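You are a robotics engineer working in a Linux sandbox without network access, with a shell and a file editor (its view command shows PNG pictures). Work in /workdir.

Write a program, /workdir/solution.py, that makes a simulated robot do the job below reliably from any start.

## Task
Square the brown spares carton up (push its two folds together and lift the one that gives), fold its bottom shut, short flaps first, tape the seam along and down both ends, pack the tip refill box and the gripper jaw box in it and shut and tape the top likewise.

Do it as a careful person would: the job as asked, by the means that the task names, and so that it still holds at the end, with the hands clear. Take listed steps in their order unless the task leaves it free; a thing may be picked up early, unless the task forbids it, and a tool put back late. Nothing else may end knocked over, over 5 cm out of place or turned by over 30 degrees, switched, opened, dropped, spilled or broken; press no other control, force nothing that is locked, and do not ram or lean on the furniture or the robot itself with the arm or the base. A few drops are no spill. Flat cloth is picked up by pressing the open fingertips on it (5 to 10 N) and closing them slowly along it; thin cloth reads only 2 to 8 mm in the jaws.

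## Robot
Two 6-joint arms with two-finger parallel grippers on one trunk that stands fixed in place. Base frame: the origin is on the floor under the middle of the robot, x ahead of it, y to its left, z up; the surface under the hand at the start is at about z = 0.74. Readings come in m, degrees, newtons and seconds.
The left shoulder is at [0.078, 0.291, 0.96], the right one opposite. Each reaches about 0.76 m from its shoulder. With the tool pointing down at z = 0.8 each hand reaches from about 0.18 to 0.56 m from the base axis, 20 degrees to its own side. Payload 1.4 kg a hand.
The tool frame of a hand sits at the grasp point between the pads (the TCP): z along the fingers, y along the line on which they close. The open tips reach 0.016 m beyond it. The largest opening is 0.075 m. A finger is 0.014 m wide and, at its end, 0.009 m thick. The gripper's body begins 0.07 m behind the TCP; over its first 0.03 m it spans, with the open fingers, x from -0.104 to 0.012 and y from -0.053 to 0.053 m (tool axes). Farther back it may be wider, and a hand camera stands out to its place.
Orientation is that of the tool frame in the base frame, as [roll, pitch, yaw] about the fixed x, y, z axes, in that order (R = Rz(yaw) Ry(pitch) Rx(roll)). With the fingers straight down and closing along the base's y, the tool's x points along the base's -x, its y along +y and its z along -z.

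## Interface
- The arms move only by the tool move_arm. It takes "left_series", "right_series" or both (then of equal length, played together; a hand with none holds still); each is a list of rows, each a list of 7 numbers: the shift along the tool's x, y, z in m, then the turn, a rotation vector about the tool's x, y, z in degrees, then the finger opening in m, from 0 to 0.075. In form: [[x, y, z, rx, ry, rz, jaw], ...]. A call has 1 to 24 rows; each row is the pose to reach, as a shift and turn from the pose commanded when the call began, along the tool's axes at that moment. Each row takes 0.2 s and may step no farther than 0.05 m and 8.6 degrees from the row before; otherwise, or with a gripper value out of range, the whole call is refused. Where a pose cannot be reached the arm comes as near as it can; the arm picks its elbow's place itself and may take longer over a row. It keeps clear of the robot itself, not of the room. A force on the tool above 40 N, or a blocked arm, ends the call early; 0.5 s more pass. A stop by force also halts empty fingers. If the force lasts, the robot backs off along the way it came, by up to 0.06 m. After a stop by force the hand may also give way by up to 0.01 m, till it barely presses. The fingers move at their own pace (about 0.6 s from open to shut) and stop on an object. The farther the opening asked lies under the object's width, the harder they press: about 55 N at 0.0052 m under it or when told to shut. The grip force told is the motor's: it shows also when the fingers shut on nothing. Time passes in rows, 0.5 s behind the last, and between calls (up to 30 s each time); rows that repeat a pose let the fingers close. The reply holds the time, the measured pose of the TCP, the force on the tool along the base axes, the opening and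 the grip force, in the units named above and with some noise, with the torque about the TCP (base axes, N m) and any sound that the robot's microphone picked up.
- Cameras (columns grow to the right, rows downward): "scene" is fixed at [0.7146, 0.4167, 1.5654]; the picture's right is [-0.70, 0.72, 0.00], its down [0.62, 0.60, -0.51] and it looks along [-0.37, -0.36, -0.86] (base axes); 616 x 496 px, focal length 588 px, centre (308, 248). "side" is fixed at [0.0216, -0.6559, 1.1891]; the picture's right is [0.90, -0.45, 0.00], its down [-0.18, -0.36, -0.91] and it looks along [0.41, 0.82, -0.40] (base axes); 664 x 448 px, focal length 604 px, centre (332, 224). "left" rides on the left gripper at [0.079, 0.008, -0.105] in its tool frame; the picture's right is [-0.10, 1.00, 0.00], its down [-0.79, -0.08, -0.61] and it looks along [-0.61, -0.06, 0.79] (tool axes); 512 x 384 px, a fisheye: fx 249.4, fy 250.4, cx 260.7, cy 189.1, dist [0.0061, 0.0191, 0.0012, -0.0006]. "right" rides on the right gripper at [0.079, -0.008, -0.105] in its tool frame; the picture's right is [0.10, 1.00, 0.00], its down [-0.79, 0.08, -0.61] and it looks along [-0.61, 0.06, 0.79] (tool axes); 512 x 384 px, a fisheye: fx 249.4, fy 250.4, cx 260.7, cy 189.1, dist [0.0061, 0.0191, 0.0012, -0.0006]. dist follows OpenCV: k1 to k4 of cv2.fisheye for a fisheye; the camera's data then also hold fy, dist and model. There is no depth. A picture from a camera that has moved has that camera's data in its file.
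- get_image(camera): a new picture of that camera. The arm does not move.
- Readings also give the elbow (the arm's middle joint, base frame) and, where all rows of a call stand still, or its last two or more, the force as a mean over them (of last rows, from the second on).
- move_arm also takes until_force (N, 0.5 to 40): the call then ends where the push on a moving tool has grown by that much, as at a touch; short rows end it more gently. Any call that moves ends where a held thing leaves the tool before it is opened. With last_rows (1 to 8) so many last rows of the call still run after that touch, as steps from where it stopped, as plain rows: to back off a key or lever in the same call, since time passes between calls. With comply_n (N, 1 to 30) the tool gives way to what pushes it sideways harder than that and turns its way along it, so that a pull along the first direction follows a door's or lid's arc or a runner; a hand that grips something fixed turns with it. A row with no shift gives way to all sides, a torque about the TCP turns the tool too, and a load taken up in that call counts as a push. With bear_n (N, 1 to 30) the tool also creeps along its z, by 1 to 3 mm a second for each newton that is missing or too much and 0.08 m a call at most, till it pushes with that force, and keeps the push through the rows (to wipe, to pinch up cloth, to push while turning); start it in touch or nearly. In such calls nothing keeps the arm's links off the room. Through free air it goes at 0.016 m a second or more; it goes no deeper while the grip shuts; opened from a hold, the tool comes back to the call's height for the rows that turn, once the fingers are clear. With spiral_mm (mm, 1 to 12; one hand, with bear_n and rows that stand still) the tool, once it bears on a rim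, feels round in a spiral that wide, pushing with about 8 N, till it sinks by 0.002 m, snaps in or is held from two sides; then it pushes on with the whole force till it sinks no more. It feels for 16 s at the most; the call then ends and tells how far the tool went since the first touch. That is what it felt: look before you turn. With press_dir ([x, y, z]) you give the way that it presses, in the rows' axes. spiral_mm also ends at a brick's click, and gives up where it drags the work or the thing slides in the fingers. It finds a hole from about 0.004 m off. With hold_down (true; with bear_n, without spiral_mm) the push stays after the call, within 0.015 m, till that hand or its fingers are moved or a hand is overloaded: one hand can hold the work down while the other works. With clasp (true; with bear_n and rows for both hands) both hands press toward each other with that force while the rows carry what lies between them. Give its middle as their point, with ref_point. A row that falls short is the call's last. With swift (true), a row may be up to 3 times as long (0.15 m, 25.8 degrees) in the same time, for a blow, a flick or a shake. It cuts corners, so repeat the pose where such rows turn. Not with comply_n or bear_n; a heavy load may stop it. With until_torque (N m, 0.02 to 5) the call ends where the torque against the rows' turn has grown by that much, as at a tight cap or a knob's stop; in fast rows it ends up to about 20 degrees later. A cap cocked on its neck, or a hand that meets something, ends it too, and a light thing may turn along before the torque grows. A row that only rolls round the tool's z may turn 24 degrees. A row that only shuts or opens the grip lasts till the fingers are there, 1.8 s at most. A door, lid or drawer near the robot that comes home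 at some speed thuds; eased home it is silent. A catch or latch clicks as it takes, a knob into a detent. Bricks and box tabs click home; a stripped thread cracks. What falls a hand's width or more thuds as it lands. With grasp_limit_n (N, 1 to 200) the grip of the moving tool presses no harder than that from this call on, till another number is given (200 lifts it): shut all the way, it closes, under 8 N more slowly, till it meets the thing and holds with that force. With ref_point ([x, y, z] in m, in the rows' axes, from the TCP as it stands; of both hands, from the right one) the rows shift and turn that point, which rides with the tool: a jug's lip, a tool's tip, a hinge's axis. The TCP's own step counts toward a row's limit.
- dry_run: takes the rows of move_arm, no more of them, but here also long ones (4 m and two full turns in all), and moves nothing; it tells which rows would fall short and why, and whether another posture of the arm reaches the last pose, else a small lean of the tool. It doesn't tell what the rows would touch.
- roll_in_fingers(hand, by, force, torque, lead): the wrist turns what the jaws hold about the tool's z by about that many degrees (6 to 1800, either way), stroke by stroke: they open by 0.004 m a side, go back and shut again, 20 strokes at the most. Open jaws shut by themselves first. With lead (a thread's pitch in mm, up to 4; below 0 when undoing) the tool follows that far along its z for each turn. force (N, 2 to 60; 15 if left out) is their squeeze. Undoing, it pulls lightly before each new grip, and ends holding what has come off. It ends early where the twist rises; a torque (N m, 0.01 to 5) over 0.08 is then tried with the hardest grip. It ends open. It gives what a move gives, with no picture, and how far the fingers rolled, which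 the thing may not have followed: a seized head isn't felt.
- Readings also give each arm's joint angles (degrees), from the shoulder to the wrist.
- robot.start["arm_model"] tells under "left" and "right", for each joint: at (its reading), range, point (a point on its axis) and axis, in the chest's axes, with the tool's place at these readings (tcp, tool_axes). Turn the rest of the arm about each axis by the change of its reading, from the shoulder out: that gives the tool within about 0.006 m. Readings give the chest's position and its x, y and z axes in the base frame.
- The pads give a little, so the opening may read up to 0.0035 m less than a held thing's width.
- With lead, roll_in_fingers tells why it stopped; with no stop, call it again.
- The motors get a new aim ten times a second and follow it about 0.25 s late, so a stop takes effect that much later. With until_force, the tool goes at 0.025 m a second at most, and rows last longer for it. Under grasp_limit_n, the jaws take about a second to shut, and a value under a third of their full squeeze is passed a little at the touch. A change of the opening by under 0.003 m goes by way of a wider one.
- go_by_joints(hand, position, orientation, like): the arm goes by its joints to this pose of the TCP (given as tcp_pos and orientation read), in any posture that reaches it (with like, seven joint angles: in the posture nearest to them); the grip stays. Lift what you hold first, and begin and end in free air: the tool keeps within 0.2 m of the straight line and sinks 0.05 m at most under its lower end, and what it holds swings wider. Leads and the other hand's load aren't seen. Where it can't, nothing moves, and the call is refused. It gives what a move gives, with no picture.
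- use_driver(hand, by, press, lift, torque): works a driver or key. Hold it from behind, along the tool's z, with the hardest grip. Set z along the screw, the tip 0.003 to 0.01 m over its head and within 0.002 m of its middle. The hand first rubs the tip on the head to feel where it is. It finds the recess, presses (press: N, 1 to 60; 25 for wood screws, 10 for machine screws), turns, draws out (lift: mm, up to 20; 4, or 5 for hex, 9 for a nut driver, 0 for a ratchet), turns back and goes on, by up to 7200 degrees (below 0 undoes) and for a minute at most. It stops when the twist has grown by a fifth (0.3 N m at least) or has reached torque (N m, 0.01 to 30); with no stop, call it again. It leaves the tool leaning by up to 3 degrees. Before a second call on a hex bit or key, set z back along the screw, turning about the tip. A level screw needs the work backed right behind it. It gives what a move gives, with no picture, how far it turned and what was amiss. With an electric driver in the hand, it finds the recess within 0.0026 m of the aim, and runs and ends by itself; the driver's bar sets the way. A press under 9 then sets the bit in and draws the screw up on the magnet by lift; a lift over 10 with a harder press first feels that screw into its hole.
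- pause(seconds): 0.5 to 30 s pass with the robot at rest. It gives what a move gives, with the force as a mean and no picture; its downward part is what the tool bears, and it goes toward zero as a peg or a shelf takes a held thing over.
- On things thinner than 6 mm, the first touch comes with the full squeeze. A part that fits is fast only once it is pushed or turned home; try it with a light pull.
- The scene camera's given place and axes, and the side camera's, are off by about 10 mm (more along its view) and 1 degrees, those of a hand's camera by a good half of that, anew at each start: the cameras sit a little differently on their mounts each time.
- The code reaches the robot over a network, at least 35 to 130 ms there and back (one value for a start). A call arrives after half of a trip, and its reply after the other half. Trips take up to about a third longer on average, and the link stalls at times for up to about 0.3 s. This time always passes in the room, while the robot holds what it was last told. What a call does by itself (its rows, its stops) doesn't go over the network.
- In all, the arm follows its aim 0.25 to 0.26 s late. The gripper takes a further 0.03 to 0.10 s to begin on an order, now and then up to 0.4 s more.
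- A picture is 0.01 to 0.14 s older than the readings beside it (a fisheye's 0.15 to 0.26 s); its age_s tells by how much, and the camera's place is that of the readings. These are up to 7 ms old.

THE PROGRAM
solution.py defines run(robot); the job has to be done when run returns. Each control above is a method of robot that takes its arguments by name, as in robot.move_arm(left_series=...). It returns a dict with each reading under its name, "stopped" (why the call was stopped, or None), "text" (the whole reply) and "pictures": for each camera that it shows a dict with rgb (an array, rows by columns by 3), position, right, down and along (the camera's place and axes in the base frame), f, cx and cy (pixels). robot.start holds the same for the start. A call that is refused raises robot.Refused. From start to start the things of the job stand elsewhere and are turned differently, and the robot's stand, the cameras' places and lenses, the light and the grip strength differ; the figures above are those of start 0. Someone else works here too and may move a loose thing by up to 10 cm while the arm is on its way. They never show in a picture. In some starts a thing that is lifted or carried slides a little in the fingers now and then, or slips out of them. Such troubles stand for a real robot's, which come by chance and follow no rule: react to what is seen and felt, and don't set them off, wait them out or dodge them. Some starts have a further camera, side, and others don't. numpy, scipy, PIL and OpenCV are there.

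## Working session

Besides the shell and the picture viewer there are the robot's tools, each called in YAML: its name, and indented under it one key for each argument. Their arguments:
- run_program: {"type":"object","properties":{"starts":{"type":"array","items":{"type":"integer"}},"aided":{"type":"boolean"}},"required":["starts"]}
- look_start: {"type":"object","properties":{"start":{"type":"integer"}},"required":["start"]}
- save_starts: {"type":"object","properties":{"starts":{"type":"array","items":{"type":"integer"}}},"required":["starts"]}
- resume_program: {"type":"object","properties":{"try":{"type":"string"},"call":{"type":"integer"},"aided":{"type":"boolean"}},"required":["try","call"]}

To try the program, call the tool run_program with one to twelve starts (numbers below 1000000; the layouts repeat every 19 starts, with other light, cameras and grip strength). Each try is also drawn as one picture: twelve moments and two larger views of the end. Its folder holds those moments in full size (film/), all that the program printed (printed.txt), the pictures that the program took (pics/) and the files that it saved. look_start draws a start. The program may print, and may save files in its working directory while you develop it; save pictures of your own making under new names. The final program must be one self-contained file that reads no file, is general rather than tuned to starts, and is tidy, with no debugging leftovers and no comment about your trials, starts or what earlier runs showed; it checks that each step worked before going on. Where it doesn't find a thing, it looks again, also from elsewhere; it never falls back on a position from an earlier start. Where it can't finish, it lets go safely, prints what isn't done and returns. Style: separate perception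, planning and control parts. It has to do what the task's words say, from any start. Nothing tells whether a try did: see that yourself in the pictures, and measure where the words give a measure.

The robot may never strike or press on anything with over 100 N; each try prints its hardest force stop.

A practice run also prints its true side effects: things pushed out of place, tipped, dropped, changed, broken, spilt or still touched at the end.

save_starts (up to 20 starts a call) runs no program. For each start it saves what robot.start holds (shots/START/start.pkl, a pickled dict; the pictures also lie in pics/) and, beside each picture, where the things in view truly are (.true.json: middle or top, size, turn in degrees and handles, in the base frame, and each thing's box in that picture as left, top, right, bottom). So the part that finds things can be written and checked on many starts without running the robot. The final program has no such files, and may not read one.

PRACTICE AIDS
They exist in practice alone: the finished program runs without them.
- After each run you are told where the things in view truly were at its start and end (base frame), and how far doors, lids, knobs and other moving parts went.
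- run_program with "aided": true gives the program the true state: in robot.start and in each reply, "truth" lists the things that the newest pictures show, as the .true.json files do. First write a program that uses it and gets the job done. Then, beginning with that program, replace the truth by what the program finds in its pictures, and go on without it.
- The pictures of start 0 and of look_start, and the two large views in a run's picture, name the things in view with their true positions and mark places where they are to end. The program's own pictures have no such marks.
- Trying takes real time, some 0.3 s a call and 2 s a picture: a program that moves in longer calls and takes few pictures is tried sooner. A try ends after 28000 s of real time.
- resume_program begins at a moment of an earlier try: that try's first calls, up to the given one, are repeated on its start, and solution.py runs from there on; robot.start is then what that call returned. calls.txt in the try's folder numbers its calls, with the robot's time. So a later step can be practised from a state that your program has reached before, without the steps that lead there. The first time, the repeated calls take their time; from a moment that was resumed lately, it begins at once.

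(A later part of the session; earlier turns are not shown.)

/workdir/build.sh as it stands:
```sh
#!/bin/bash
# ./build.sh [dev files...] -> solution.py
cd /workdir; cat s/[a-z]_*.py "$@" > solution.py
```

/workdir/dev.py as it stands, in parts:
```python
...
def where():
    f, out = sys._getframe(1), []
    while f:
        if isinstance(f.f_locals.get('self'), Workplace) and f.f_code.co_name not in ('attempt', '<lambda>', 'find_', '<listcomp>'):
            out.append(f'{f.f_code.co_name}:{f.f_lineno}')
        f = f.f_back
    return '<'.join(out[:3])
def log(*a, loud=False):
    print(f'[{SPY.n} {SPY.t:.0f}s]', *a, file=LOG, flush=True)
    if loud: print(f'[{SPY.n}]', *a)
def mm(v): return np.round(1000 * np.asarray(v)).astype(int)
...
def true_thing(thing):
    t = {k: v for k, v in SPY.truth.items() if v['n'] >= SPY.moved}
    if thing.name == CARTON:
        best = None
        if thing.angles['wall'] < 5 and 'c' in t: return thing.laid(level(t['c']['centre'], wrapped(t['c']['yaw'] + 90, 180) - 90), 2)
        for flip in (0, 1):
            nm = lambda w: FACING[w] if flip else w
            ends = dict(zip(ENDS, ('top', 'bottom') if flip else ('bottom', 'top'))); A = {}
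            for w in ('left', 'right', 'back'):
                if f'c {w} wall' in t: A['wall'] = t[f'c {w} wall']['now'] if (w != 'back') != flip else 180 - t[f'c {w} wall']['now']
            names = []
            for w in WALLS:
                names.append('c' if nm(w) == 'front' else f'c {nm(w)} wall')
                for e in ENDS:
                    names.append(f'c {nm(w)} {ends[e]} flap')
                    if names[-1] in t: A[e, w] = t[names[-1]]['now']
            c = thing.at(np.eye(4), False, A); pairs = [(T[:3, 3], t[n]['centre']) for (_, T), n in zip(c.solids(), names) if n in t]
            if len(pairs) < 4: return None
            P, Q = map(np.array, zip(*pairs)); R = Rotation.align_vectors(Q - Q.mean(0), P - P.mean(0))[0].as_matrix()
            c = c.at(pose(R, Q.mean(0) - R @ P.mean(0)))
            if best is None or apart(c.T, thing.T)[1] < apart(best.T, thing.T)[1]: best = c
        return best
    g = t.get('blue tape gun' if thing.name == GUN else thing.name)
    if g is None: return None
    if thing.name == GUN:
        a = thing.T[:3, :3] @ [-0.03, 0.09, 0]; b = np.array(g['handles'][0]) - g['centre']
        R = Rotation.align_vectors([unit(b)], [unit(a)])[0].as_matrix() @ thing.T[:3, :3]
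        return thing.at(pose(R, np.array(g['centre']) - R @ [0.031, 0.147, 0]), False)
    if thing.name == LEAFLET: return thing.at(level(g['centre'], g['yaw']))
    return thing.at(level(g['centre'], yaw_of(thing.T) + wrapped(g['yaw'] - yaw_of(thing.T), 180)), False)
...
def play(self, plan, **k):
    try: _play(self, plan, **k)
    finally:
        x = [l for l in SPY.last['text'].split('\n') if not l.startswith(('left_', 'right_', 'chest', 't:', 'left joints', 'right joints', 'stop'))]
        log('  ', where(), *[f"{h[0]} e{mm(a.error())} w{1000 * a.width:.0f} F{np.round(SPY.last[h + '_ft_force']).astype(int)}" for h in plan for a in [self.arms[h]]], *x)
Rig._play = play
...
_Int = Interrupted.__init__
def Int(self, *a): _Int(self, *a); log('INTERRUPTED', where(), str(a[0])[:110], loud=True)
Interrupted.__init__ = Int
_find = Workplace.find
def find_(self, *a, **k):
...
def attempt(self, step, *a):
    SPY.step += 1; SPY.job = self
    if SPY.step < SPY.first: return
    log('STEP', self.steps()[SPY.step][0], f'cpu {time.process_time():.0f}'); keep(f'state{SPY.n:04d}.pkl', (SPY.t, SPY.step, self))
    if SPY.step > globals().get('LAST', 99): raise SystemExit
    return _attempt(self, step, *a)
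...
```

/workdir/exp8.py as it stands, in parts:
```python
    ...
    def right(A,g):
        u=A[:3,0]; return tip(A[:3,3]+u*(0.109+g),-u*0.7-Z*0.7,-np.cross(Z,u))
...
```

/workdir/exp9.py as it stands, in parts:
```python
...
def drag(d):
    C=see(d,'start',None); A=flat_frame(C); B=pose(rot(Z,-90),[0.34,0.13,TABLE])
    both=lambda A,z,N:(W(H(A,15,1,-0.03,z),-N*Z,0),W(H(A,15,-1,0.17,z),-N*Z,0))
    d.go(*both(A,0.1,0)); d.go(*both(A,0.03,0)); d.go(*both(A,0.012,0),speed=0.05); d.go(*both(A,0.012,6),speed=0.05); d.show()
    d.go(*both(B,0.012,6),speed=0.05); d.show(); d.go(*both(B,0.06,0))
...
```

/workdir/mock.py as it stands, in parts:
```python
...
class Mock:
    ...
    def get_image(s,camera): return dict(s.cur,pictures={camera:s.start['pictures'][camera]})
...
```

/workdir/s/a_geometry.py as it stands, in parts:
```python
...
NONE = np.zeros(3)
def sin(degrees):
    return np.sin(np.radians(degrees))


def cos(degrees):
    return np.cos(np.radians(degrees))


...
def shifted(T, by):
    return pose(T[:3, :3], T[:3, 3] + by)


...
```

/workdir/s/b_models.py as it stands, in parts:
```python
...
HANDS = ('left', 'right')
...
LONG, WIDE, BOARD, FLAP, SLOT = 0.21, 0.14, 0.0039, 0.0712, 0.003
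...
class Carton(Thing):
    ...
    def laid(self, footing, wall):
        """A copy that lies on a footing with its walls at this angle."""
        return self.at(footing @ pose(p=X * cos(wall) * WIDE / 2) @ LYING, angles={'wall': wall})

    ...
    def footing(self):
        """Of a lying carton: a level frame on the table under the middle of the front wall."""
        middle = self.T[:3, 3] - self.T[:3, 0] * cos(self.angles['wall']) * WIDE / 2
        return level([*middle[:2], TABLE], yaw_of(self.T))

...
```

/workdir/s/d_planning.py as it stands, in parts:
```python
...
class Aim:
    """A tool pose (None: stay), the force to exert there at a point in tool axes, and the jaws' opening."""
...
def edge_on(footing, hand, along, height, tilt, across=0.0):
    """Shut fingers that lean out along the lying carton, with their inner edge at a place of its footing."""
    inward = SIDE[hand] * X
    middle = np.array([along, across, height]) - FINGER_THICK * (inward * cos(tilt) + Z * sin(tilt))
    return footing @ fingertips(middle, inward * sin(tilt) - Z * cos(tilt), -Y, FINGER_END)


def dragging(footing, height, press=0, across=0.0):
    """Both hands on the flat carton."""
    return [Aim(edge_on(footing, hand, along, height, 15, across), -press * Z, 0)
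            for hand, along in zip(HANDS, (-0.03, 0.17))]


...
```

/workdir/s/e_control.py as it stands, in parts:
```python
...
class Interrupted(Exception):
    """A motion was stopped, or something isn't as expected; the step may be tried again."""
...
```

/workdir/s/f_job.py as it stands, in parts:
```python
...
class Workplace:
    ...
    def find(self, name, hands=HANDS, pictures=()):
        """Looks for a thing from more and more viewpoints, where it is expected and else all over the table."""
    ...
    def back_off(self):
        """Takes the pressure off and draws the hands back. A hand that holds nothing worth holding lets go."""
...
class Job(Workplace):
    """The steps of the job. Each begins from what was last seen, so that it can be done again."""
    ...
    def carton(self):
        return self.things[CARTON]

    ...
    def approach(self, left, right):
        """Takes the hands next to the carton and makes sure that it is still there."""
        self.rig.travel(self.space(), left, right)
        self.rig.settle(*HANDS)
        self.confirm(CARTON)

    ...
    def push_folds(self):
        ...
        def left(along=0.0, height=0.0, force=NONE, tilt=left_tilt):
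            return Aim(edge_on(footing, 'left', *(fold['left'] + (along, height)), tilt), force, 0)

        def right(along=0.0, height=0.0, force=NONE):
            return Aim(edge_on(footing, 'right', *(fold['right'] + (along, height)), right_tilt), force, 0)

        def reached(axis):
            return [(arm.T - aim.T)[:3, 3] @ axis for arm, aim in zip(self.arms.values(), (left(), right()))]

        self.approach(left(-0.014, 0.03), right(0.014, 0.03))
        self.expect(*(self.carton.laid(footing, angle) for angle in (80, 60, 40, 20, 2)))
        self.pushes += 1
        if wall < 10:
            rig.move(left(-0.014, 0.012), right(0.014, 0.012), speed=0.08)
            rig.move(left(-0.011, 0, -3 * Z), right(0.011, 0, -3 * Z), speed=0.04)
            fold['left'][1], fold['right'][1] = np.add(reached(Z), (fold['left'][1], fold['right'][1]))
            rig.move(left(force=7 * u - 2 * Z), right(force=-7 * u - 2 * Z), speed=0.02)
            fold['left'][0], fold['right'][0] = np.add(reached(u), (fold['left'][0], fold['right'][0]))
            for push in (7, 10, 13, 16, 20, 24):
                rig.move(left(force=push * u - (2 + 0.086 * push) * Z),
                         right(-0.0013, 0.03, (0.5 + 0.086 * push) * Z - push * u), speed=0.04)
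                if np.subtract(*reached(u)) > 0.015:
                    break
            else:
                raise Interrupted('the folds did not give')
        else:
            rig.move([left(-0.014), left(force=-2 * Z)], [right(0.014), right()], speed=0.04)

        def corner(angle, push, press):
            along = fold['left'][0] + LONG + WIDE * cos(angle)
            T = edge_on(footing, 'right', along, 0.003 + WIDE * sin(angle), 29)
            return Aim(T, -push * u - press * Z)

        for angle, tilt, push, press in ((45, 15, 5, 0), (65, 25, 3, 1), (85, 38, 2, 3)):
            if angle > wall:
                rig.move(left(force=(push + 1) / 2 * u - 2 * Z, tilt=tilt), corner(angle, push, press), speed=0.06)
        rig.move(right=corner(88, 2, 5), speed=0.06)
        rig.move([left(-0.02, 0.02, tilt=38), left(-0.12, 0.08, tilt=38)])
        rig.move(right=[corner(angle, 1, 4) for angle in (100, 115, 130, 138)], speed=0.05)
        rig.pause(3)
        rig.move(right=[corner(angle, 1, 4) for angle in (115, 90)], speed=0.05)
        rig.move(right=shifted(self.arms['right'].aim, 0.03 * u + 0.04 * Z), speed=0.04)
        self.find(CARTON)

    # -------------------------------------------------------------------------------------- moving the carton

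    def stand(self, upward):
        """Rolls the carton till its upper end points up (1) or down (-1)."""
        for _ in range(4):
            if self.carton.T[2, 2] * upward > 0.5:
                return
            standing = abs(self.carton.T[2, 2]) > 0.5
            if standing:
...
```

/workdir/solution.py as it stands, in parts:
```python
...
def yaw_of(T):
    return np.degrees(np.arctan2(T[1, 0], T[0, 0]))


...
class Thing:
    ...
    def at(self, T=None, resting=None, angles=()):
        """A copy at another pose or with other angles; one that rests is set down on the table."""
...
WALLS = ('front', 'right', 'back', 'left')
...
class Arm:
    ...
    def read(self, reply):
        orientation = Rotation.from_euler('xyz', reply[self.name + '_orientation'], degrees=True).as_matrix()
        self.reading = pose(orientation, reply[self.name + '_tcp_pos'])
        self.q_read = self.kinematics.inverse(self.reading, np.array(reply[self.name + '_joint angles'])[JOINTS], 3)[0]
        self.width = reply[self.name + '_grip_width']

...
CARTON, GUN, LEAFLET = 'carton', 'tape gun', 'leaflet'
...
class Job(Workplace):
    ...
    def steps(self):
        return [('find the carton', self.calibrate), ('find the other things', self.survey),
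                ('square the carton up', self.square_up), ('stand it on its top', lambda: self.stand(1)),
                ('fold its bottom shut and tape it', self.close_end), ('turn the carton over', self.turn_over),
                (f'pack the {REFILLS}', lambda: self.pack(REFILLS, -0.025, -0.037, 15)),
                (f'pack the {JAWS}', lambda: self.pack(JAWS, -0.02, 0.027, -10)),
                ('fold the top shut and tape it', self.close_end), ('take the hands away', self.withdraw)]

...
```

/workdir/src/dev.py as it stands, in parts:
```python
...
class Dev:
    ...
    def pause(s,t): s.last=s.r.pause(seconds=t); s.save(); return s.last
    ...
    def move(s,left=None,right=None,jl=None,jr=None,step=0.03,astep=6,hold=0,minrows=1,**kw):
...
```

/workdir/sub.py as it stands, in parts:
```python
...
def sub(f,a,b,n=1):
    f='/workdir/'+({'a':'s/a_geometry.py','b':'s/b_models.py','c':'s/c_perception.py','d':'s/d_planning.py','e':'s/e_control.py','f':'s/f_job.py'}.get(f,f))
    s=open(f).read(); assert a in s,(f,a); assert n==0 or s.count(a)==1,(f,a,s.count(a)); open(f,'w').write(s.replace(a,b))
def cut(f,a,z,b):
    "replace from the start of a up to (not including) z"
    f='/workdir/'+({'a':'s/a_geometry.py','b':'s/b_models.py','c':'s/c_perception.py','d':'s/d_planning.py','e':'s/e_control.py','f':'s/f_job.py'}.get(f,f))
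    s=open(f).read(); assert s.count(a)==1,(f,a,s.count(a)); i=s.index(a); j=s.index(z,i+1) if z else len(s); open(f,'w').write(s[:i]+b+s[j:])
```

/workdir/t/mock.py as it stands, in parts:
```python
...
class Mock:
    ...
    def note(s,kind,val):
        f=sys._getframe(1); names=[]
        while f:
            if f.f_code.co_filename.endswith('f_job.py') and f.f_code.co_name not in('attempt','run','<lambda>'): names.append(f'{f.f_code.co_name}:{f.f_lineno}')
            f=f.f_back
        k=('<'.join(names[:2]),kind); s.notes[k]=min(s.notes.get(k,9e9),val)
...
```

```bash
cd /workdir; python3 - <<'E'
s=open('dev.py').read()
s=s.replace("            for w in WALLS:\n                names.append","            for w in ('front', 'back', 'left', 'right'):\n                names.append")
s=s.replace("""            out.append(f'{f.f_code.co_name}:{f.f_lineno}')
        f = f.f_back
    return '<'.join(out[:3])""","""            out.append(f'{f.f_code.co_name}:{f.f_lineno - JOB0}')
        f = f.f_back
    return '<'.join(out[:2])
JOB0 = [i for i, l in enumerate(open(__file__)) if l.startswith('# The job')][0] - 3""")
s=s.replace("""for h in plan for a in [self.arms[h]]], *x)""","""for h in plan for a in [self.arms[h]]], *x, truth_now())
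        w = where().split(':')[0]
        if w in globals().get('WATCH', {}):
            for cam in WATCH[w]:
                try: cv2.imwrite(f'w{SPY.n:04d}_{cam}.jpg', SPY.robot.get_image(camera=cam)['pictures'][cam]['rgb'][..., ::-1]); SPY.n += 1
                except Exception: pass
def truth_now():
    if CARTON not in SPY.job.things: return ''
    t = true_thing(SPY.job.things[CARTON].at(resting=False, angles={'wall': max(6, SPY.job.things[CARTON].angles['wall'])}))
    if t is None: return ''
    T = getattr(SPY.job, 'bias', np.eye(4)) @ t.T
    s = f"| {mm(T[:3, 3])} y{yaw_of(T):.0f} r{np.degrees(np.arctan2(T[2, 1], T[2, 2])):.0f} p{np.degrees(np.arcsin(T[2, 0])):.0f} w{t.angles['wall']:.0f} " + ','.join(f"{t.angles['upper', w]:.0f}" for w in WALLS)
    same, SPY.told = s == getattr(SPY, 'told', ''), s
    return '' if same else s""")
s=s.replace("""def Int(self, *a): _Int(self, *a); log('INTERRUPTED', where(), str(a[0])[:110], loud=True)""","""def Int(self, *a):
    _Int(self, *a); log('INTERRUPTED', where(), str(a[0])[:110], loud=True); SPY.ints = getattr(SPY, 'ints', 0) + 1
    if SPY.ints > globals().get('INTS', 3): raise SystemExit""")
s=s.replace("print(f'[{SPY.n} {SPY.t:.0f}s]', *a","print(f'[{SPY.n}]', *a")
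s=s.replace("log('  ', where()","log(' ', where()")
s=s.replace("log('STEP', self.steps()[SPY.step][0], f'cpu","log('STEP', self.steps()[SPY.step][0], f'{SPY.t:.0f}s cpu")
open('dev.py','w').write(s)
E
cat > lg.sh <<'E'
#!/bin/bash
# lg.sh RUNGLOB [FROM TO]  : looks and events; with a range of calls also the moves
for d in /workdir/runs/$1*; do echo "== $(basename $d)"; if [ -n "$2" ]; then awk -v a=$2 -v b=${3:-99999} '{n=substr($1,2)+0; if(n>=a&&n<=b)print}' $d/log.txt; else grep -v '^\[[0-9]*\]   ' $d/log.txt; fi; done | sed 's/\[ */[/g; s/  */ /g' | cut -c1-${W:-210}
E
cat > tmp/x.py <<'E'
LAST=2; RESUME=('049_start2',99); INTS=0; WATCH={'push_folds':['scene']}
E
./build.sh dev.py tmp/x.py; head -c 600 runs/049_start2/calls.txt; sed -n 97,101p runs/049_start2/calls.txt | cut -c1-150; grep -n "__file__" -r runs/049_start2/printed.txt; python3 -c "import ast;ast.parse(open('solution.py').read())"
```

```text
1 0.1 s get_image
2 0.5 s get_image
3 0.6 s get_image
4 6.8 s move_arm
5 10.7 s move_arm
6 10.8 s get_image
7 10.9 s get_image
8 11.1 s get_image
9 13.6 s move_arm
10 18.5 s move_arm
11 18.6 s get_image
12 21.8 s move_arm
13 21.9 s get_image
14 24.9 s move_arm
15 25.0 s get_image
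16 28.9 s move_arm
17 28.9 s get_image
18 31.8 s move_arm
19 31.8 s get_image
20 35.0 s move_arm
21 35.1 s get_image
22 38.5 s move_arm
23 38.6 s get_image
24 40.7 s move_arm
25 40.8 s get_image
26 44.2 s move_arm
27 44.3 s get_image
28 50.1 s move_arm
29 51.9 s move_arm
30 55.4 s move_arm
31 55.5 s get_image
32 58.4 97 191.5 s get_image
98 191.8 s get_image
99 192.0 s get_image
100 197.7 s move_arm
101 201.3 s move_arm
```

```bash
cd /workdir; sed -i '/^JOB0 = /d' dev.py; cat > build.sh <<'E'
#!/bin/bash
# ./build.sh [dev files...] -> solution.py
cd /workdir; cat s/[a-z]_*.py "$@" > solution.py
if [ -n "$1" ]; then echo "JOB0 = $(cat s/[a-e]_*.py | wc -l)" >> solution.py; fi
E
./build.sh dev.py tmp/x.py; tail -3 solution.py
```

```text
    log('END', f'{SPY.t:.0f}s cpu {time.process_time():.0f}', loud=True)
LAST=2; RESUME=('049_start2',99); INTS=0; WATCH={'push_folds':['scene']}
JOB0 = 1384
```

resume_program:
  try: "049_start2"
  call: 99
  aided: true

```text
start 2: the program crashed; ended at 242 s after 46 calls; force stops 0; side effects: none; picture: runs/050_start2/film.png
truly, at the start (base frame, m): brown spares carton middle [0.39, -0.05, 0.742], turned -90.0 degrees; tip refill box middle [0.485, 0.206, 0.761], turned -52.0 degrees; brown spares carton inside top [0.345, -0.05, 0.813], turned -90.0 degrees; gripper jaw box middle [0.536, -0.48, 0.758], turned -148.0 degrees; blue tape gun middle [0.33, -0.479, 0.769], turned -82.0 degrees; brown spares carton right bottom flap middle [0.308, -0.225, 0.744], turned to -0.0 degrees (shut 90.0, open 0.0); brown spares carton back bottom flap middle [0.304, -0.19, 0.751], turned to 0.0 degrees (shut 90.0, open 0.0); brown spares carton right wall middle [0.39, -0.225, 0.744], turned to 2.0 degrees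 (shut 90.0, open 0.0); brown spares carton back wall middle [0.39, -0.19, 0.751], turned to 178.0 degrees (shut 90.0, open 0.0); plunger middle [0.51, 0.766, 0.778], turned -90.0 degrees; brown spares carton right top flap middle [0.472, -0.225, 0.744], turned to -0.0 degrees (shut 90.0, open 0.0); drive bar middle [0.335, 0.825, 0.761], turned -90.0 degrees
truly, at the end (base frame, m): brown spares carton middle [0.371, 0.168, 0.742], turned -92.0 degrees; tip refill box middle [0.423, 0.341, 0.761], turned 12.0 degrees; brown spares carton inside top [0.326, 0.17, 0.814], turned -92.0 degrees; gripper jaw box middle [0.536, -0.48, 0.758], turned -148.0 degrees; brown spares carton left bottom flap middle [0.29, 0.206, 0.748], turned to 0.1 degrees (shut 90.0, open 0.0); brown spares carton left wall middle [0.372, 0.203, 0.748], turned to 2.0 degrees (shut 90.0, open 0.0); brown spares carton front bottom flap middle [0.285, 0.172, 0.742], turned to -0.0 degrees (shut 90.0, open 0.0); brown spares carton right wall middle [0.364, -0.007, 0.744], turned to 2.0 degrees (shut 90.0, open 0.0); brown spares carton right bottom flap middle [0.281, -0.004, 0.744], turned to -0.1 degrees (shut 90.0, open 0.0); brown spares carton back wall middle [0.365, 0.028, 0.751], turned to 178.0 degrees (shut 90.0, open 0.0); brown spares carton back bottom flap middle [0.279, 0.032, 0.75], turned to 0.4 degrees (shut 90.0, open 0.0); brown spares carton left top flap middle [0.455, 0.2, 0.748], turned to 0.1 degrees (shut 90.0, open 0.0); brown spares carton right top flap middle [0.446, -0.01, 0.744], turned to -0.1 degrees (shut 90.0, open 0.0); brown spares carton back top flap middle [0.451, 0.025, 0.75], turned to 0.4 degrees (shut 90.0, open 0.0); brown spares carton front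 top flap middle [0.457, 0.164, 0.742], turned to -0.0 degrees (shut 90.0, open 0.0); leaflet middle [0.714, -0.12, 0.873], turned -90.0 degrees
truly, parts that move: brown spares carton right bottom flap turns from 90 (shut) to 0 (open) degrees: -0 at the start, -0.1 to -0 on the way, -0.1 at the end; brown spares carton back bottom flap turns from 90 (shut) to 0 (open) degrees: 0 at the start, 0 to 0.4 on the way, 0.4 at the end; brown spares carton right wall turns from 90 (shut) to 0 (open) degrees: 2 at the start, 2 to 2.1 on the way, 2 at the end; brown spares carton back wall turns from 90 (shut) to 0 (open) degrees: 178 at the start, 177.9 to 178 on the way, 178 at the end; brown spares carton right top flap turns from 90 (shut) to 0 (open) degrees: -0 at the start, -0.1 to -0 on the way, -0.1 at the end; brown spares carton left wall turns from 90 (shut) to 0 (open) degrees: 2 at the start, 2 to 2.1 on the way, 2 at the end; brown spares carton left top flap turns from 90 (shut) to 0 (open) degrees: 0 at the start, 0 to 0.1 on the way, 0.1 at the end; brown spares carton left bottom flap turns from 90 (shut) to 0 (open) degrees: 0 at the start, 0 to 0.1 on the way, 0.1 at the end
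[145] INTERRUPTED square_up:258 the carton did not open
Traceback (most recent call last):
  File "solution.py", line 2150, in run
    try: _run(SPY)
         ~~~~^^^^^
  File "solution.py", line 2000, in run
    job.attempt(step)
    ~~~~~~~~~~~^^^^^^
  File "solution.py", line 2140, in attempt
    return _attempt(self, step, *a)
  File "solution.py", line 1585, in attempt
    return step()
  File "solution.py", line 1642, in square_up
    raise Interrupted('the carton did not open')
          ~~~~~~~~~~~^^^^^^^^^^^^^^^^^^^^^^^^^^^
  File "solution.py", line 2127, in Int
    _Int(self, *a); log('INTERRUPTED', where(), str(a[0])[:110], loud=True); SPY.ints = getattr(SPY, 'ints', 0) + 1
                                                                                        ~~~~~~~~~~~~~~~~~~~~~~~~^~~
TypeError: unsupported operand type(s) for +: 'function' and 'int'
```

```bash
cd /workdir; sed -i "s/getattr(SPY, 'ints', 0)/SPY.__dict__.get('ints', 0)/; s/getattr(SPY, 'told', '')/SPY.__dict__.get('told', '')/" dev.py; ./lg.sh 050 100; ls runs/050_start2 | grep jpg
```

```text
== 050_start2
[100] approach:232<push_folds:294 l e[-2 1 -1] w0 F[0 0 1] | [362 4 746] y-90 r90 p0 w2 0,0,0,0
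[101] approach:232<push_folds:294 r e[-2 2 -1] w0 F[0 1 0] 
[102] approach:233<push_folds:294 l e[-1 1 -1] w0 F[-1 0 0] r e[2 2 0] w0 F[0 0 -2] 
[103] approach:233<push_folds:294 l e[-3 0 -1] w0 F[1 0 0] r e[2 1 2] w0 F[1 0 -1] 
[104] approach:233<push_folds:294 l e[3 -1 -1] w0 F[0 0 -1] r e[-4 -1 0] w0 F[1 0 -1] 
[107] L1 confirm:72<approach:234 carton seen 269/290 s1.8 1s [359 6 746] y-90 up0.0 w2 0,0,0,0 0,0,0,0 err [-3 1 0] 0.5
[108] push_folds:298<square_up:256 l e[-5 -1 -3] w0 F[0 0 1] r e[-3 -3 -3] w0 F[0 1 1] 
[110] push_folds:299<square_up:256 l e[-3 1 -3] w0 F[0 2 9] r e[-2 -7 -3] w0 F[0 -3 7] 
[112] push_folds:301<square_up:256 l e[0 -19 1] w0 F[-1 1 1] r e[-1 -14 0] w0 F[0 -13 11] | [362 -13 746] y-90 r90 p0 w2 0,0,0,0
[114] push_folds:304<square_up:256 l e[2 -8 1] w0 F[-3 7 4] r e[-2 -2 -2] w0 F[0 -4 0] | [360 -15 759] y-92 r90 p4 w2 0,0,0,0
[116] push_folds:304<square_up:256 l e[2 -9 1] w0 F[-2 10 4] r e[-2 -1 -1] w0 F[-1 -6 0] | [360 -16 760] y-92 r90 p5 w2 0,0,0,0
[118] push_folds:304<square_up:256 l e[3 -10 1] w0 F[-1 12 6] r e[-1 0 1] w0 F[1 -9 -1] | [360 -16 761] y-92 r90 p5 w2 0,0,0,0
[120] push_folds:304<square_up:256 l e[3 -11 2] w0 F[-1 15 5] r e[-1 1 2] w0 F[-1 -11 -2] 
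[122] push_folds:304<square_up:256 l e[3 -13 2] w0 F[-4 17 10] r e[0 2 4] w0 F[0 -15 -1] | [360 -16 762] y-91 r90 p5 w2 0,0,0,0
[124] push_folds:320<square_up:256 l e[4 -3 4] w0 F[0 3 10] r e[0 -16 -2] w0 F[-1 -10 1] | [362 -1 792] y-92 r90 p15 w2 0,0,0,0
[126] push_folds:320<square_up:256 l e[4 10 4] w0 F[0 7 9] r e[-2 -33 -8] w0 F[0 -12 3] | [360 17 803] y-92 r90 p19 w2 0,0,0,0
[128] push_folds:320<square_up:256 l e[4 14 5] w0 F[0 10 11] r e[-7 -73 -21] w0 F[-2 -19 5] | [358 21 803] y-93 r90 p19 w2 0,0,0,0
[130] push_folds:321<square_up:256 r e[-10 -82 -28] w0 F[-2 -20 6] | [357 20 800] y-94 r90 p18 w2 0,0,0,0
[132] push_folds:322<square_up:256 l e[5 3 -2] w0 F[0 1 -1] | [360 93 746] y-94 r90 p-0 w2 -0,-0,0,0
[134] push_folds:323<square_up:256 r e[-4 -7 -14] w0 F[-1 -1 -1] 
[137] push_folds:325<square_up:256 r e[-7 -4 -13] w0 F[3 1 0] 
[139] push_folds:326<square_up:256 r e[-2 1 0] w0 F[1 0 0] 
[141] view:51<find:61 l e[-4 1 1] w0 F[0 1 1] 
[142] view:51<find:61 r e[-1 -4 0] w0 F[0 -1 -1] 
[145] L2 find:62<push_folds:327 carton seen 332/332 s2.1 4s [361 95 746] y-94 up0.0 w2 0,0,0,0 0,0,0,0 err [1 3 0] 0.4
[145] INTERRUPTED square_up:258 the carton did not open
w0108_scene.jpg
w0110_scene.jpg
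w0112_scene.jpg
w0114_scene.jpg
w0116_scene.jpg
w0118_scene.jpg
w0120_scene.jpg
w0122_scene.jpg
w0124_scene.jpg
w0126_scene.jpg
w0128_scene.jpg
w0130_scene.jpg
w0132_scene.jpg
w0134_scene.jpg
w0137_scene.jpg
w0139_scene.jpg
```

```bash
cd /workdir; cat sub.py; python3 - <<'E'
from sub import *
cut('f',"        if wall < 10:\n            rig.move(left(-0.014, 0.012)","    # -------------------------------------------------------------------------------------- moving the carton",'''        if wall < 10:
            rig.move(left(-0.012, 0.012), right(0.012, 0.012), speed=0.08)
            rig.move(left(-0.01, 0, -2 * Z), right(0.01, 0, -2 * Z), speed=0.04)
            note(1, Z)
            rig.move([left(-0.01, 0.002), left(0, 0.001, 4 * u)], [right(0.01, 0.002), right(0, 0.001, -4 * u)], speed=0.02)
            note(0, u)
            rig.move(*([aim(force=side * push * u - press * Z) for push, press in ((2, 7), (8, 4))]
                       for aim, side in ((left, 1), (right, -1))), hold=1)
            note(0, u)
            note(1, Z)
            for push in range(8, 33, 4):
                before = np.subtract(*reached(u))
                rig.move(left(force=push * u - (2 + 0.086 * push) * Z),
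                         right(-0.0013, 0.03, (0.5 + 0.086 * push) * Z - push * u), speed=0.04, hold=2)
                if push > 8 and np.subtract(*reached(u)) - before > 0.008:
                    break
            else:
                raise Interrupted('the folds did not give')
        else:
            rig.move([left(-0.014), left(force=-2 * Z)], [right(0.014), right()], speed=0.04)

        def corner(angle, push, press):
            along = fold['left'][0] + LONG + WIDE * cos(angle)
            T = edge_on(footing, 'right', along, 0.003 + WIDE * sin(angle), 29)
            return Aim(T, -push * u - press * Z)

        for angle, tilt, push, press in ((45, 15, 5, 0), (65, 25, 3, 1), (85, 38, 2, 3)):
            if angle > wall:
                rig.move(left(force=(push + 1) / 2 * u - 2 * Z, tilt=tilt), corner(angle, push, press), speed=0.06)
        rig.move(right=corner(90, 2, 12), speed=0.06)
        rig.move([left(-0.02, 0.02, tilt=38), left(-0.12, 0.08, tilt=38)])
        for angle, press in ((100, 12), (115, 9), (130, 6), (138, 6)):
            rig.move(right=corner(angle, 1, press), speed=0.05)
        rig.pause(3)
        for angle, press in ((115, 5), (90, 4)):
            rig.move(right=corner(angle, 1, press), speed=0.05)
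        rig.move(right=shifted(self.arms['right'].aim, 0.03 * u + 0.04 * Z), speed=0.04)
        self.find(CARTON)

''')
sub('f',"""        self.approach(left(-0.014, 0.03), right(0.014, 0.03))""","""        def note(index, axis):
            for hand, step in zip(HANDS, reached(axis)):
                fold[hand][index] += step

        self.approach(left(-0.014, 0.03), right(0.014, 0.03))""")
E
cat > tmp/x.py <<'E'
LAST=2; RESUME=('049_start2',99); INTS=0
E
./build.sh dev.py tmp/x.py
```

```text
import os
def sub(f,a,b,n=1):
    f='/workdir/'+({'a':'s/a_geometry.py','b':'s/b_models.py','c':'s/c_perception.py','d':'s/d_planning.py','e':'s/e_control.py','f':'s/f_job.py'}.get(f,f))
    s=open(f).read(); assert a in s,(f,a); assert n==0 or s.count(a)==1,(f,a,s.count(a)); open(f,'w').write(s.replace(a,b))
def cut(f,a,z,b):
    "replace from the start of a up to (not including) z"
    f='/workdir/'+({'a':'s/a_geometry.py','b':'s/b_models.py','c':'s/c_perception.py','d':'s/d_planning.py','e':'s/e_control.py','f':'s/f_job.py'}.get(f,f))
    s=open(f).read(); assert s.count(a)==1,(f,a,s.count(a)); i=s.index(a); j=s.index(z,i+1) if z else len(s); open(f,'w').write(s[:i]+b+s[j:])
```

resume_program:
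  try: "049_start2"
  call: 99
  aided: true

```text
start 2: the program ran to its end; ended at 248 s after 36 calls; force stops 0; side effects: none; picture: runs/051_start2/film.png
truly, at the start (base frame, m): brown spares carton middle [0.39, -0.05, 0.742], turned -90.0 degrees; tip refill box middle [0.485, 0.206, 0.761], turned -52.0 degrees; brown spares carton inside top [0.345, -0.05, 0.813], turned -90.0 degrees; gripper jaw box middle [0.536, -0.48, 0.758], turned -148.0 degrees; blue tape gun middle [0.33, -0.479, 0.769], turned -82.0 degrees; brown spares carton right bottom flap middle [0.308, -0.225, 0.744], turned to -0.0 degrees (shut 90.0, open 0.0); brown spares carton back bottom flap middle [0.304, -0.19, 0.751], turned to 0.0 degrees (shut 90.0, open 0.0); brown spares carton right wall middle [0.39, -0.225, 0.744], turned to 2.0 degrees (shut 90.0, open 0.0); brown spares carton back wall middle [0.39, -0.19, 0.751], turned to 178.0 degrees (shut 90.0, open 0.0); plunger middle [0.51, 0.766, 0.778], turned -90.0 degrees; brown spares carton right top flap middle [0.472, -0.225, 0.744], turned to -0.0 degrees (shut 90.0, open 0.0); drive bar middle [0.335, 0.825, 0.761], turned -90.0 degrees
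truly, at the end (base frame, m): brown spares carton middle [0.366, 0.123, 0.742], turned -90.0 degrees; tip refill box middle [0.423, 0.341, 0.761], turned 12.0 degrees; brown spares carton inside top [0.322, 0.123, 0.813], turned -90.0 degrees; gripper jaw box middle [0.536, -0.48, 0.758], turned -148.0 degrees; brown spares carton back bottom flap middle [0.28, 0.105, 0.884], turned to 0.0 degrees (shut 90.0, open 0.0); brown spares carton back wall middle [0.366, 0.105, 0.884], turned to 97.4 degrees (shut 90.0, open 0.0); brown spares carton left bottom flap middle [0.283, 0.221, 0.813], turned to -0.0 degrees (shut 90.0, open 0.0); brown spares carton left wall middle [0.366, 0.221, 0.813], turned to 82.6 degrees (shut 90.0, open 0.0); brown spares carton back top flap middle [0.453, 0.106, 0.884], turned to 0.0 degrees (shut 90.0, open 0.0); brown spares carton right bottom flap middle [0.284, 0.007, 0.813], turned to 0.0 degrees (shut 90.0, open 0.0); brown spares carton right wall middle [0.367, 0.007, 0.813], turned to 82.6 degrees (shut 90.0, open 0.0); brown spares carton left top flap middle [0.448, 0.221, 0.813], turned to 1.3 degrees (shut 90.0, open 0.0); brown spares carton right top flap middle [0.449, 0.008, 0.813], turned to 0.0 degrees (shut 90.0, open 0.0); brown spares carton front bottom flap middle [0.28, 0.123, 0.742], turned to 0.1 degrees (shut 90.0, open 0.0); leaflet middle [0.714, -0.12, 0.873], turned -90.0 degrees
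truly, parts that move: brown spares carton right bottom flap turns from 90 (shut) to 0 (open) degrees: -0 at the start, -0 to -0 on the way, 0 at the end; brown spares carton back bottom flap turns from 90 (shut) to 0 (open) degrees: 0 at the start, 0 to 0 on the way, 0 at the end; brown spares carton right wall turns from 90 (shut) to 0 (open) degrees: 2 at the start, 2 to 130.6 on the way, 82.6 at the end; brown spares carton back wall turns from 90 (shut) to 0 (open) degrees: 178 at the start, 49.4 to 178 on the way, 97.4 at the end; brown spares carton right top flap turns from 90 (shut) to 0 (open) degrees: -0 at the start, -0 to -0 on the way, 0 at the end; brown spares carton left wall turns from 90 (shut) to 0 (open) degrees: 2 at the start, 2 to 130.6 on the way, 82.6 at the end; brown spares carton left top flap turns from 90 (shut) to 0 (open) degrees: 0 at the start, 0 to 1.3 on the way, 1.3 at the end; brown spares carton left bottom flap turns from 90 (shut) to 0 (open) degrees: 0 at the start, 0 to 0 on the way, -0 at the end
[135] END 248s cpu 8
```

```bash
cd /workdir; ./lg.sh 051 107 | sed 's/<square_up:[0-9]*//'
```

```text
== 051_start2
[107] push_folds:302 l e[-3 2 -2] w0 F[0 -1 1] r e[-3 0 -1] w0 F[0 0 0] 
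[108] push_folds:303 l e[-2 2 -3] w0 F[1 2 5] r e[-3 0 -3] w0 F[0 -1 4] 
[109] push_folds:305 l e[-1 0 -1] w0 F[-2 7 4] r e[-2 6 0] w0 F[0 -4 2] | [362 9 746] y-90 r90 p0 w2 0,0,0,0
[110] push_folds:307 l e[-1 -1 0] w0 F[-1 10 6] r e[-2 2 0] w0 F[1 -9 7] | [362 9 746] y-90 r90 p-0 w2 0,0,0,0
[111] push_folds:313 l e[-1 0 0] w0 F[-1 10 6] r e[-2 2 3] w0 F[-1 -8 0] | [360 11 761] y-90 r90 p5 w2 0,0,0,0
[112] push_folds:313 l e[-1 -2 0] w0 F[-2 13 6] r e[-1 3 5] w0 F[0 -11 0] | [360 11 762] y-90 r90 p5 w2 0,0,0,0
[113] push_folds:313 l e[-1 -3 0] w0 F[-1 15 7] r e[0 5 7] w0 F[1 -14 0] | [361 11 763] y-90 r90 p6 w2 0,0,0,0
[114] push_folds:313 l e[-1 -5 1] w0 F[-1 19 9] r e[1 7 10] w0 F[0 -18 0] | [361 11 764] y-90 r90 p6 w2 0,0,0,0
[115] push_folds:313 l e[0 -7 1] w0 F[-1 22 9] r e[1 13 15] w0 F[0 -20 2] | [361 13 767] y-90 r90 p-0 w19 0,0,0,0
[116] push_folds:313 l e[0 -8 1] w0 F[-1 26 11] r e[1 19 24] w0 F[-1 -24 8] | [361 15 772] y-90 r90 p-0 w24 0,0,0,0
[117] push_folds:313 l e[1 -11 2] w0 F[-1 22 1] r e[0 71 83] w0 F[1 -14 16] | [361 41 805] y-90 r90 p-0 w61 0,0,0,0
[118] push_folds:329 l e[3 -31 1] w0 F[0 -3 4] r e[-3 22 10] w0 F[0 0 -1] | [357 -17 808] y-94 r90 p-0 w112 0,0,-0,0
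[119] push_folds:329 l e[4 -13 3] w0 F[1 -2 3] r e[-2 5 -2] w0 F[0 -1 0] | [356 15 813] y-92 r90 p0 w96 0,0,-0,0
[120] push_folds:329 l e[4 -11 6] w0 F[-1 -2 3] r e[-4 -2 -7] w0 F[-1 -2 -1] | [355 55 813] y-91 r90 p0 w95 0,0,-0,0
[121] push_folds:330 r e[-10 -18 -32] w0 F[-1 -2 0] | [355 55 813] y-91 r90 p0 w94 0,0,-0,0
[122] push_folds:331 l e[5 4 -2] w0 F[1 0 -1] | [355 54 813] y-91 r90 p0 w94 0,0,-0,0
[123] push_folds:333 r e[-11 -24 -37] w0 F[-3 -3 1] | [356 71 812] y-91 r90 p0 w101 0,0,-0,0
[124] push_folds:333 r e[-8 -20 -30] w0 F[-2 -2 0] | [358 109 812] y-91 r90 p0 w103 0,0,-0,0
[125] push_folds:333 r e[-5 -15 -21] w0 F[-2 -3 1] | [360 137 804] y-90 r90 p-0 w120 0,0,0,0
[126] push_folds:333 r e[-4 -11 -17] w0 F[-1 -2 2] | [361 151 797] y-90 r90 p0 w130 0,0,0,-0
[128] push_folds:336 r e[-9 -9 -20] w0 F[1 2 0] | [359 123 813] y-91 r90 p0 w94 0,0,0,-0
[129] push_folds:336 r e[-7 -5 -14] w0 F[1 1 1] | [358 109 813] y-91 r90 p0 w83 0,0,0,-0
[130] push_folds:337 r e[-2 0 -3] w0 F[0 -1 -1] 
[131] view:51<find:61 l e[-3 2 1] w0 F[0 1 2] 
[132] view:51<find:61 r e[-2 -4 2] w0 F[0 -1 -1] 
[135] L2 find:62<push_folds:338 carton seen 264/274 s2.0 4s [361 110 813] y-91 up0.0 w82 0,0,0,0 0,0,0,0 err [3 1 0] 0.3 true w83 0,0,0,-0 0,0,0,1
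[135] STEP stand it on its top 248s cpu 8
[135] END 248s cpu 8
```

```bash
cd /workdir; python3 - <<'E'
from sub import *
cut('f',"            for push in range(8, 33, 4):","        else:\n            rig.move([left(-0.014)",'''            for push in (8, 14, 18, 22, 25, 28):
                rig.move(left(force=push * u - (2 + 0.086 * push) * Z),
                         right(-0.0013, 0.03, (0.5 + 0.05 * push) * Z - push * u), speed=0.04, hold=2)
                if reached(Z)[1] > 0.042:
                    break
''')
sub('f',"((45, 15, 5, 0), (65, 25, 3, 1), (85, 38, 2, 3))","((30, 13, 6, -1), (45, 15, 5, 0), (65, 25, 3, 1), (85, 38, 2, 3))")
sub('f',"corner(90, 2, 12)","corner(90, 2, 8)")
sub('f',"((100, 12), (115, 9), (130, 6), (138, 6))","((100, 8), (115, 7), (130, 5), (138, 5))")
E
./build.sh dev.py tmp/x.py
```

```text
(no output)
```

resume_program:
  try: "049_start2"
  call: 99
  aided: true

```text
start 2: the program ran to its end; ended at 248 s after 36 calls; force stops 0; side effects: none; picture: runs/052_start2/film.png
truly, at the start (base frame, m): brown spares carton middle [0.39, -0.05, 0.742], turned -90.0 degrees; tip refill box middle [0.485, 0.206, 0.761], turned -52.0 degrees; brown spares carton inside top [0.345, -0.05, 0.813], turned -90.0 degrees; gripper jaw box middle [0.536, -0.48, 0.758], turned -148.0 degrees; blue tape gun middle [0.33, -0.479, 0.769], turned -82.0 degrees; brown spares carton right bottom flap middle [0.308, -0.225, 0.744], turned to -0.0 degrees (shut 90.0, open 0.0); brown spares carton back bottom flap middle [0.304, -0.19, 0.751], turned to 0.0 degrees (shut 90.0, open 0.0); brown spares carton right wall middle [0.39, -0.225, 0.744], turned to 2.0 degrees (shut 90.0, open 0.0); brown spares carton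 back wall middle [0.39, -0.19, 0.751], turned to 178.0 degrees (shut 90.0, open 0.0); plunger middle [0.51, 0.766, 0.778], turned -90.0 degrees; brown spares carton right top flap middle [0.472, -0.225, 0.744], turned to -0.0 degrees (shut 90.0, open 0.0); drive bar middle [0.335, 0.825, 0.761], turned -90.0 degrees
truly, at the end (base frame, m): brown spares carton middle [0.377, 0.18, 0.742], turned -91.0 degrees; tip refill box middle [0.423, 0.341, 0.761], turned 12.0 degrees; brown spares carton inside top [0.332, 0.181, 0.813], turned -91.0 degrees; gripper jaw box middle [0.536, -0.48, 0.758], turned -148.0 degrees; brown spares carton left bottom flap middle [0.295, 0.224, 0.777], turned to 0.0 degrees (shut 90.0, open 0.0); brown spares carton left wall middle [0.377, 0.223, 0.777], turned to 26.4 degrees (shut 90.0, open 0.0); brown spares carton back bottom flap middle [0.289, 0.056, 0.808], turned to 0.0 degrees (shut 90.0, open 0.0); brown spares carton back wall middle [0.375, 0.055, 0.808], turned to 153.6 degrees (shut 90.0, open 0.0); brown spares carton right bottom flap middle [0.292, 0.013, 0.773], turned to 0.0 degrees (shut 90.0, open 0.0); brown spares carton right wall middle [0.374, 0.011, 0.773], turned to 26.4 degrees (shut 90.0, open 0.0); brown spares carton front bottom flap middle [0.29, 0.181, 0.742], turned to 0.5 degrees (shut 90.0, open 0.0); brown spares carton left top flap middle [0.459, 0.222, 0.777], turned to 0.0 degrees (shut 90.0, open 0.0); brown spares carton back top flap middle [0.461, 0.054, 0.808], turned to 0.0 degrees (shut 90.0, open 0.0); brown spares carton right top flap middle [0.457, 0.011, 0.773], turned to 0.0 degrees (shut 90.0, open 0.0); brown spares carton front top flap middle [0.463, 0.179, 0.742], turned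 to 0.1 degrees (shut 90.0, open 0.0); leaflet middle [0.714, -0.12, 0.873], turned -90.0 degrees
truly, parts that move: brown spares carton right bottom flap turns from 90 (shut) to 0 (open) degrees: -0 at the start, -0 to -0 on the way, 0 at the end; brown spares carton back bottom flap turns from 90 (shut) to 0 (open) degrees: 0 at the start, 0 to 0 on the way, 0 at the end; brown spares carton right wall turns from 90 (shut) to 0 (open) degrees: 2 at the start, 2 to 79.6 on the way, 26.4 at the end; brown spares carton back wall turns from 90 (shut) to 0 (open) degrees: 178 at the start, 100.4 to 178 on the way, 153.6 at the end; brown spares carton right top flap turns from 90 (shut) to 0 (open) degrees: -0 at the start, -0 to -0 on the way, 0 at the end; brown spares carton left wall turns from 90 (shut) to 0 (open) degrees: 2 at the start, 2 to 79.6 on the way, 26.4 at the end; brown spares carton left top flap turns from 90 (shut) to 0 (open) degrees: 0 at the start, 0 to 0 on the way, 0 at the end; brown spares carton left bottom flap turns from 90 (shut) to 0 (open) degrees: 0 at the start, 0 to 0 on the way, 0 at the end
[135] INTERRUPTED square_up:258 the carton did not open
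[135] END 247s cpu 8
```

```bash
cd /workdir; ./lg.sh 052 107 | sed 's/<square_up:[0-9]*//'
```

```text
== 052_start2
[107] L1 confirm:72<approach:234 carton seen 269/290 s1.8 1s [359 5 746] y-90 up0.0 w2 0,0,0,0 0,0,0,0 err [-4 1 0] 0.5
[108] push_folds:302 l e[-3 3 -3] w0 F[0 1 0] r e[-4 -4 -3] w0 F[-1 -1 1] 
[109] push_folds:303 l e[-1 4 -3] w0 F[0 1 8] r e[-1 -6 -3] w0 F[-1 -4 7] 
[110] push_folds:305 l e[0 0 -1] w0 F[0 1 1] r e[-1 -13 -1] w0 F[0 -10 9] 
[111] push_folds:307 l e[1 -8 0] w0 F[-2 7 8] r e[0 3 0] w0 F[1 -4 6] | [362 1 746] y-90 r90 p0 w2 0,0,0,0
[112] push_folds:312 l e[2 -2 0] w0 F[-3 8 4] r e[-3 10 5] w0 F[-1 -5 0] | [363 1 761] y-90 r90 p5 w2 0,0,0,0
[113] push_folds:312 l e[2 -5 1] w0 F[-2 13 4] r e[-2 12 8] w0 F[0 -10 0] | [364 1 762] y-90 r90 p5 w2 0,0,0,0
[114] push_folds:312 l e[2 -7 1] w0 F[-3 16 5] r e[-2 13 9] w0 F[2 -13 0] | [364 1 763] y-90 r90 p5 w2 0,0,0,0
[115] push_folds:312 l e[3 -9 1] w0 F[-4 19 7] r e[-2 14 10] w0 F[0 -16 0] | [363 1 763] y-90 r90 p6 w2 0,0,0,0
[116] push_folds:312 l e[3 -10 1] w0 F[-1 22 6] r e[-1 16 13] w0 F[0 -18 1] | [364 1 764] y-90 r90 p6 w2 0,0,0,0
[117] push_folds:326 l e[2 -2 0] w0 F[-1 5 6] r e[-2 -3 3] w0 F[0 -7 0] | [364 3 778] y-90 r90 p11 w2 0,0,0,0
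[118] push_folds:326 l e[3 2 0] w0 F[0 4 6] r e[-2 -14 -2] w0 F[-1 -8 0] | [364 10 791] y-90 r90 p15 w2 0,0,0,0
[119] push_folds:326 l e[2 3 2] w0 F[1 4 7] r e[-3 -43 -10] w0 F[-1 -15 4] | [363 16 801] y-91 r90 p18 w2 0,0,0,0
[120] push_folds:326 l e[2 4 5] w0 F[-2 6 9] r e[-10 -20 -8] w0 F[-1 -5 3] | [360 53 813] y-92 r90 p-2 w72 0,0,0,0
[121] push_folds:327 r e[-11 -16 -5] w0 F[-2 -5 8] | [360 61 815] y-92 r90 p-2 w80 0,0,0,0
[122] push_folds:328 l e[4 1 -2] w0 F[0 0 -1] | [368 101 803] y-92 r90 p4 w44 0,0,0,0
[123] push_folds:330 r e[-7 -15 -25] w0 F[-3 -1 0] | [368 120 787] y-92 r90 p-0 w39 0,0,0,0
[124] push_folds:330 r e[-6 -13 -24] w0 F[-2 -2 0] | [368 112 776] y-92 r90 p0 w28 0,0,0,0
[125] push_folds:330 r e[-5 -9 -18] w0 F[-2 -2 0] 
[126] push_folds:330 r e[-4 -9 -18] w0 F[-2 -2 0] | [368 112 776] y-92 r90 p-0 w27 0,0,0,0
[128] push_folds:333 r e[-9 -8 -19] w0 F[2 2 -1] | [368 112 775] y-92 r90 p-0 w26 0,0,0,0
[129] push_folds:333 r e[-7 -5 -15] w0 F[2 1 -1] 
[130] push_folds:334 r e[-3 -1 -2] w0 F[0 1 0] 
[131] view:51<find:61 l e[-3 2 1] w0 F[0 1 1] 
[132] view:51<find:61 r e[0 -4 0] w0 F[1 0 0] 
[135] L2 find:62<push_folds:335 carton seen 290/307 s1.9 4s [368 116 775] y-92 up0.0 w26 0,0,0,0 0,0,0,0 err [0 4 0] 0.1 true w26 0,0,0,0 0,0,0,0
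[135] INTERRUPTED square_up:258 the carton did not open
[135] END 247s cpu 8
```

```bash
cd /workdir; cat > tmp/x.py <<'E'
LAST=2; RESUME=('049_start2',99); INTS=20
def tw():
    return true_thing(SPY.job.carton.at(resting=False, angles={'wall': 6}))
def trial(self, lt, rt, lift):
    c = tw(); c = c.at(SPY.job.bias @ c.T, False); footing, rig = c.footing(), self.rig
    if abs(footing[1, 3] - 0.07) > 0.04 or abs(yaw_of(footing) + 90) > 10:
        self.things[CARTON] = self.carton.laid(footing, 2); self.drag(); return trial(self, lt, rt, lift)
    u = footing[:3, 0]
    fold = {'left': np.array([-LONG / 2, 0.004]), 'right': np.array([LONG / 2 + WIDE, 0.009])}
    def left(along=0.0, height=0.0, force=NONE): return Aim(edge_on(footing, 'left', *(fold['left'] + (along, height)), lt), force, 0)
    def right(along=0.0, height=0.0, force=NONE): return Aim(edge_on(footing, 'right', *(fold['right'] + (along, height)), rt), force, 0)
    def reached(axis): return [(arm.T - aim.T)[:3, 3] @ axis for arm, aim in zip(self.arms.values(), (left(), right()))]
    def note(index, axis):
        for hand, step in zip(HANDS, reached(axis)): fold[hand][index] += step
    rig.move(left(-0.012, 0.02), right(0.012, 0.02), speed=0.1, by_joints=True)
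    rig.move(left(-0.01, 0, -2 * Z), right(0.01, 0, -2 * Z), speed=0.04); note(1, Z)
    rig.move([left(-0.01, 0.003), left(0, 0.001, 4 * u)], [right(0.01, 0.003), right(0, 0.001, -4 * u)], speed=0.02); note(0, u)
    rig.move(*([aim(force=side * push * u - press * Z) for push, press in ((2, 7), (8, 4))] for aim, side in ((left, 1), (right, -1))), hold=1)
    note(0, u); note(1, Z)
    tl = [np.degrees(np.arcsin(abs(a.T[:3, 2] @ u))) for a in self.arms.values()]
    out = f'T {lt} {rt} {lift} tilts {tl[0]:.1f} {tl[1]:.1f} z {1000*fold["left"][1]:.1f} {1000*fold["right"][1]:.1f} D {1000*(fold["right"][0]-fold["left"][0]):.0f} w0 {c.angles["wall"]:.1f}'
    for push in range(8, 33, 3):
        rig.move(left(force=push * u - (2 + lift / 0.35 * push) * Z), right(-lift ** 2 / 0.7, lift, (0.5 + 0.5 * lift / 0.35 * push) * Z - push * u), speed=0.04)
        w = tw().angles['wall']
        if w > 4: break
    log(out, f'push {push} F {SPY.last["left_ft_force"][1]:.0f} {SPY.last["right_ft_force"][1]:.0f} wall {w:.1f}', loud=True)
    rig.move([left(force=3 * u), left(-0.012, 0.003)], [right(0, 0.003, -3 * u), right(0.012, 0.003)], speed=0.06)
    if tw().angles['wall'] > 2.2:
        rig.move(left=[left(-0.012, 0.04), left(0.14, 0.04), left(0.14, 0.008, -8 * Z), left(0.14, 0.04), left(-0.012, 0.04)], speed=0.15)
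def push_folds(self):
    self.approach(*dragging(self.carton.footing(), 0.05))
    for lift in (0.03, 0.015):
        for lt, rt in ((13, 29), (9, 29), (17, 29), (13, 25), (13, 33), (13, 37), (9, 33), (17, 25), (21, 29), (13, 21)):
            try: trial(self, lt, rt, lift)
            except Interrupted: self.back_off()
    raise SystemExit
Job.push_folds = push_folds
E
./build.sh dev.py tmp/x.py
```

```text
(no output)
```

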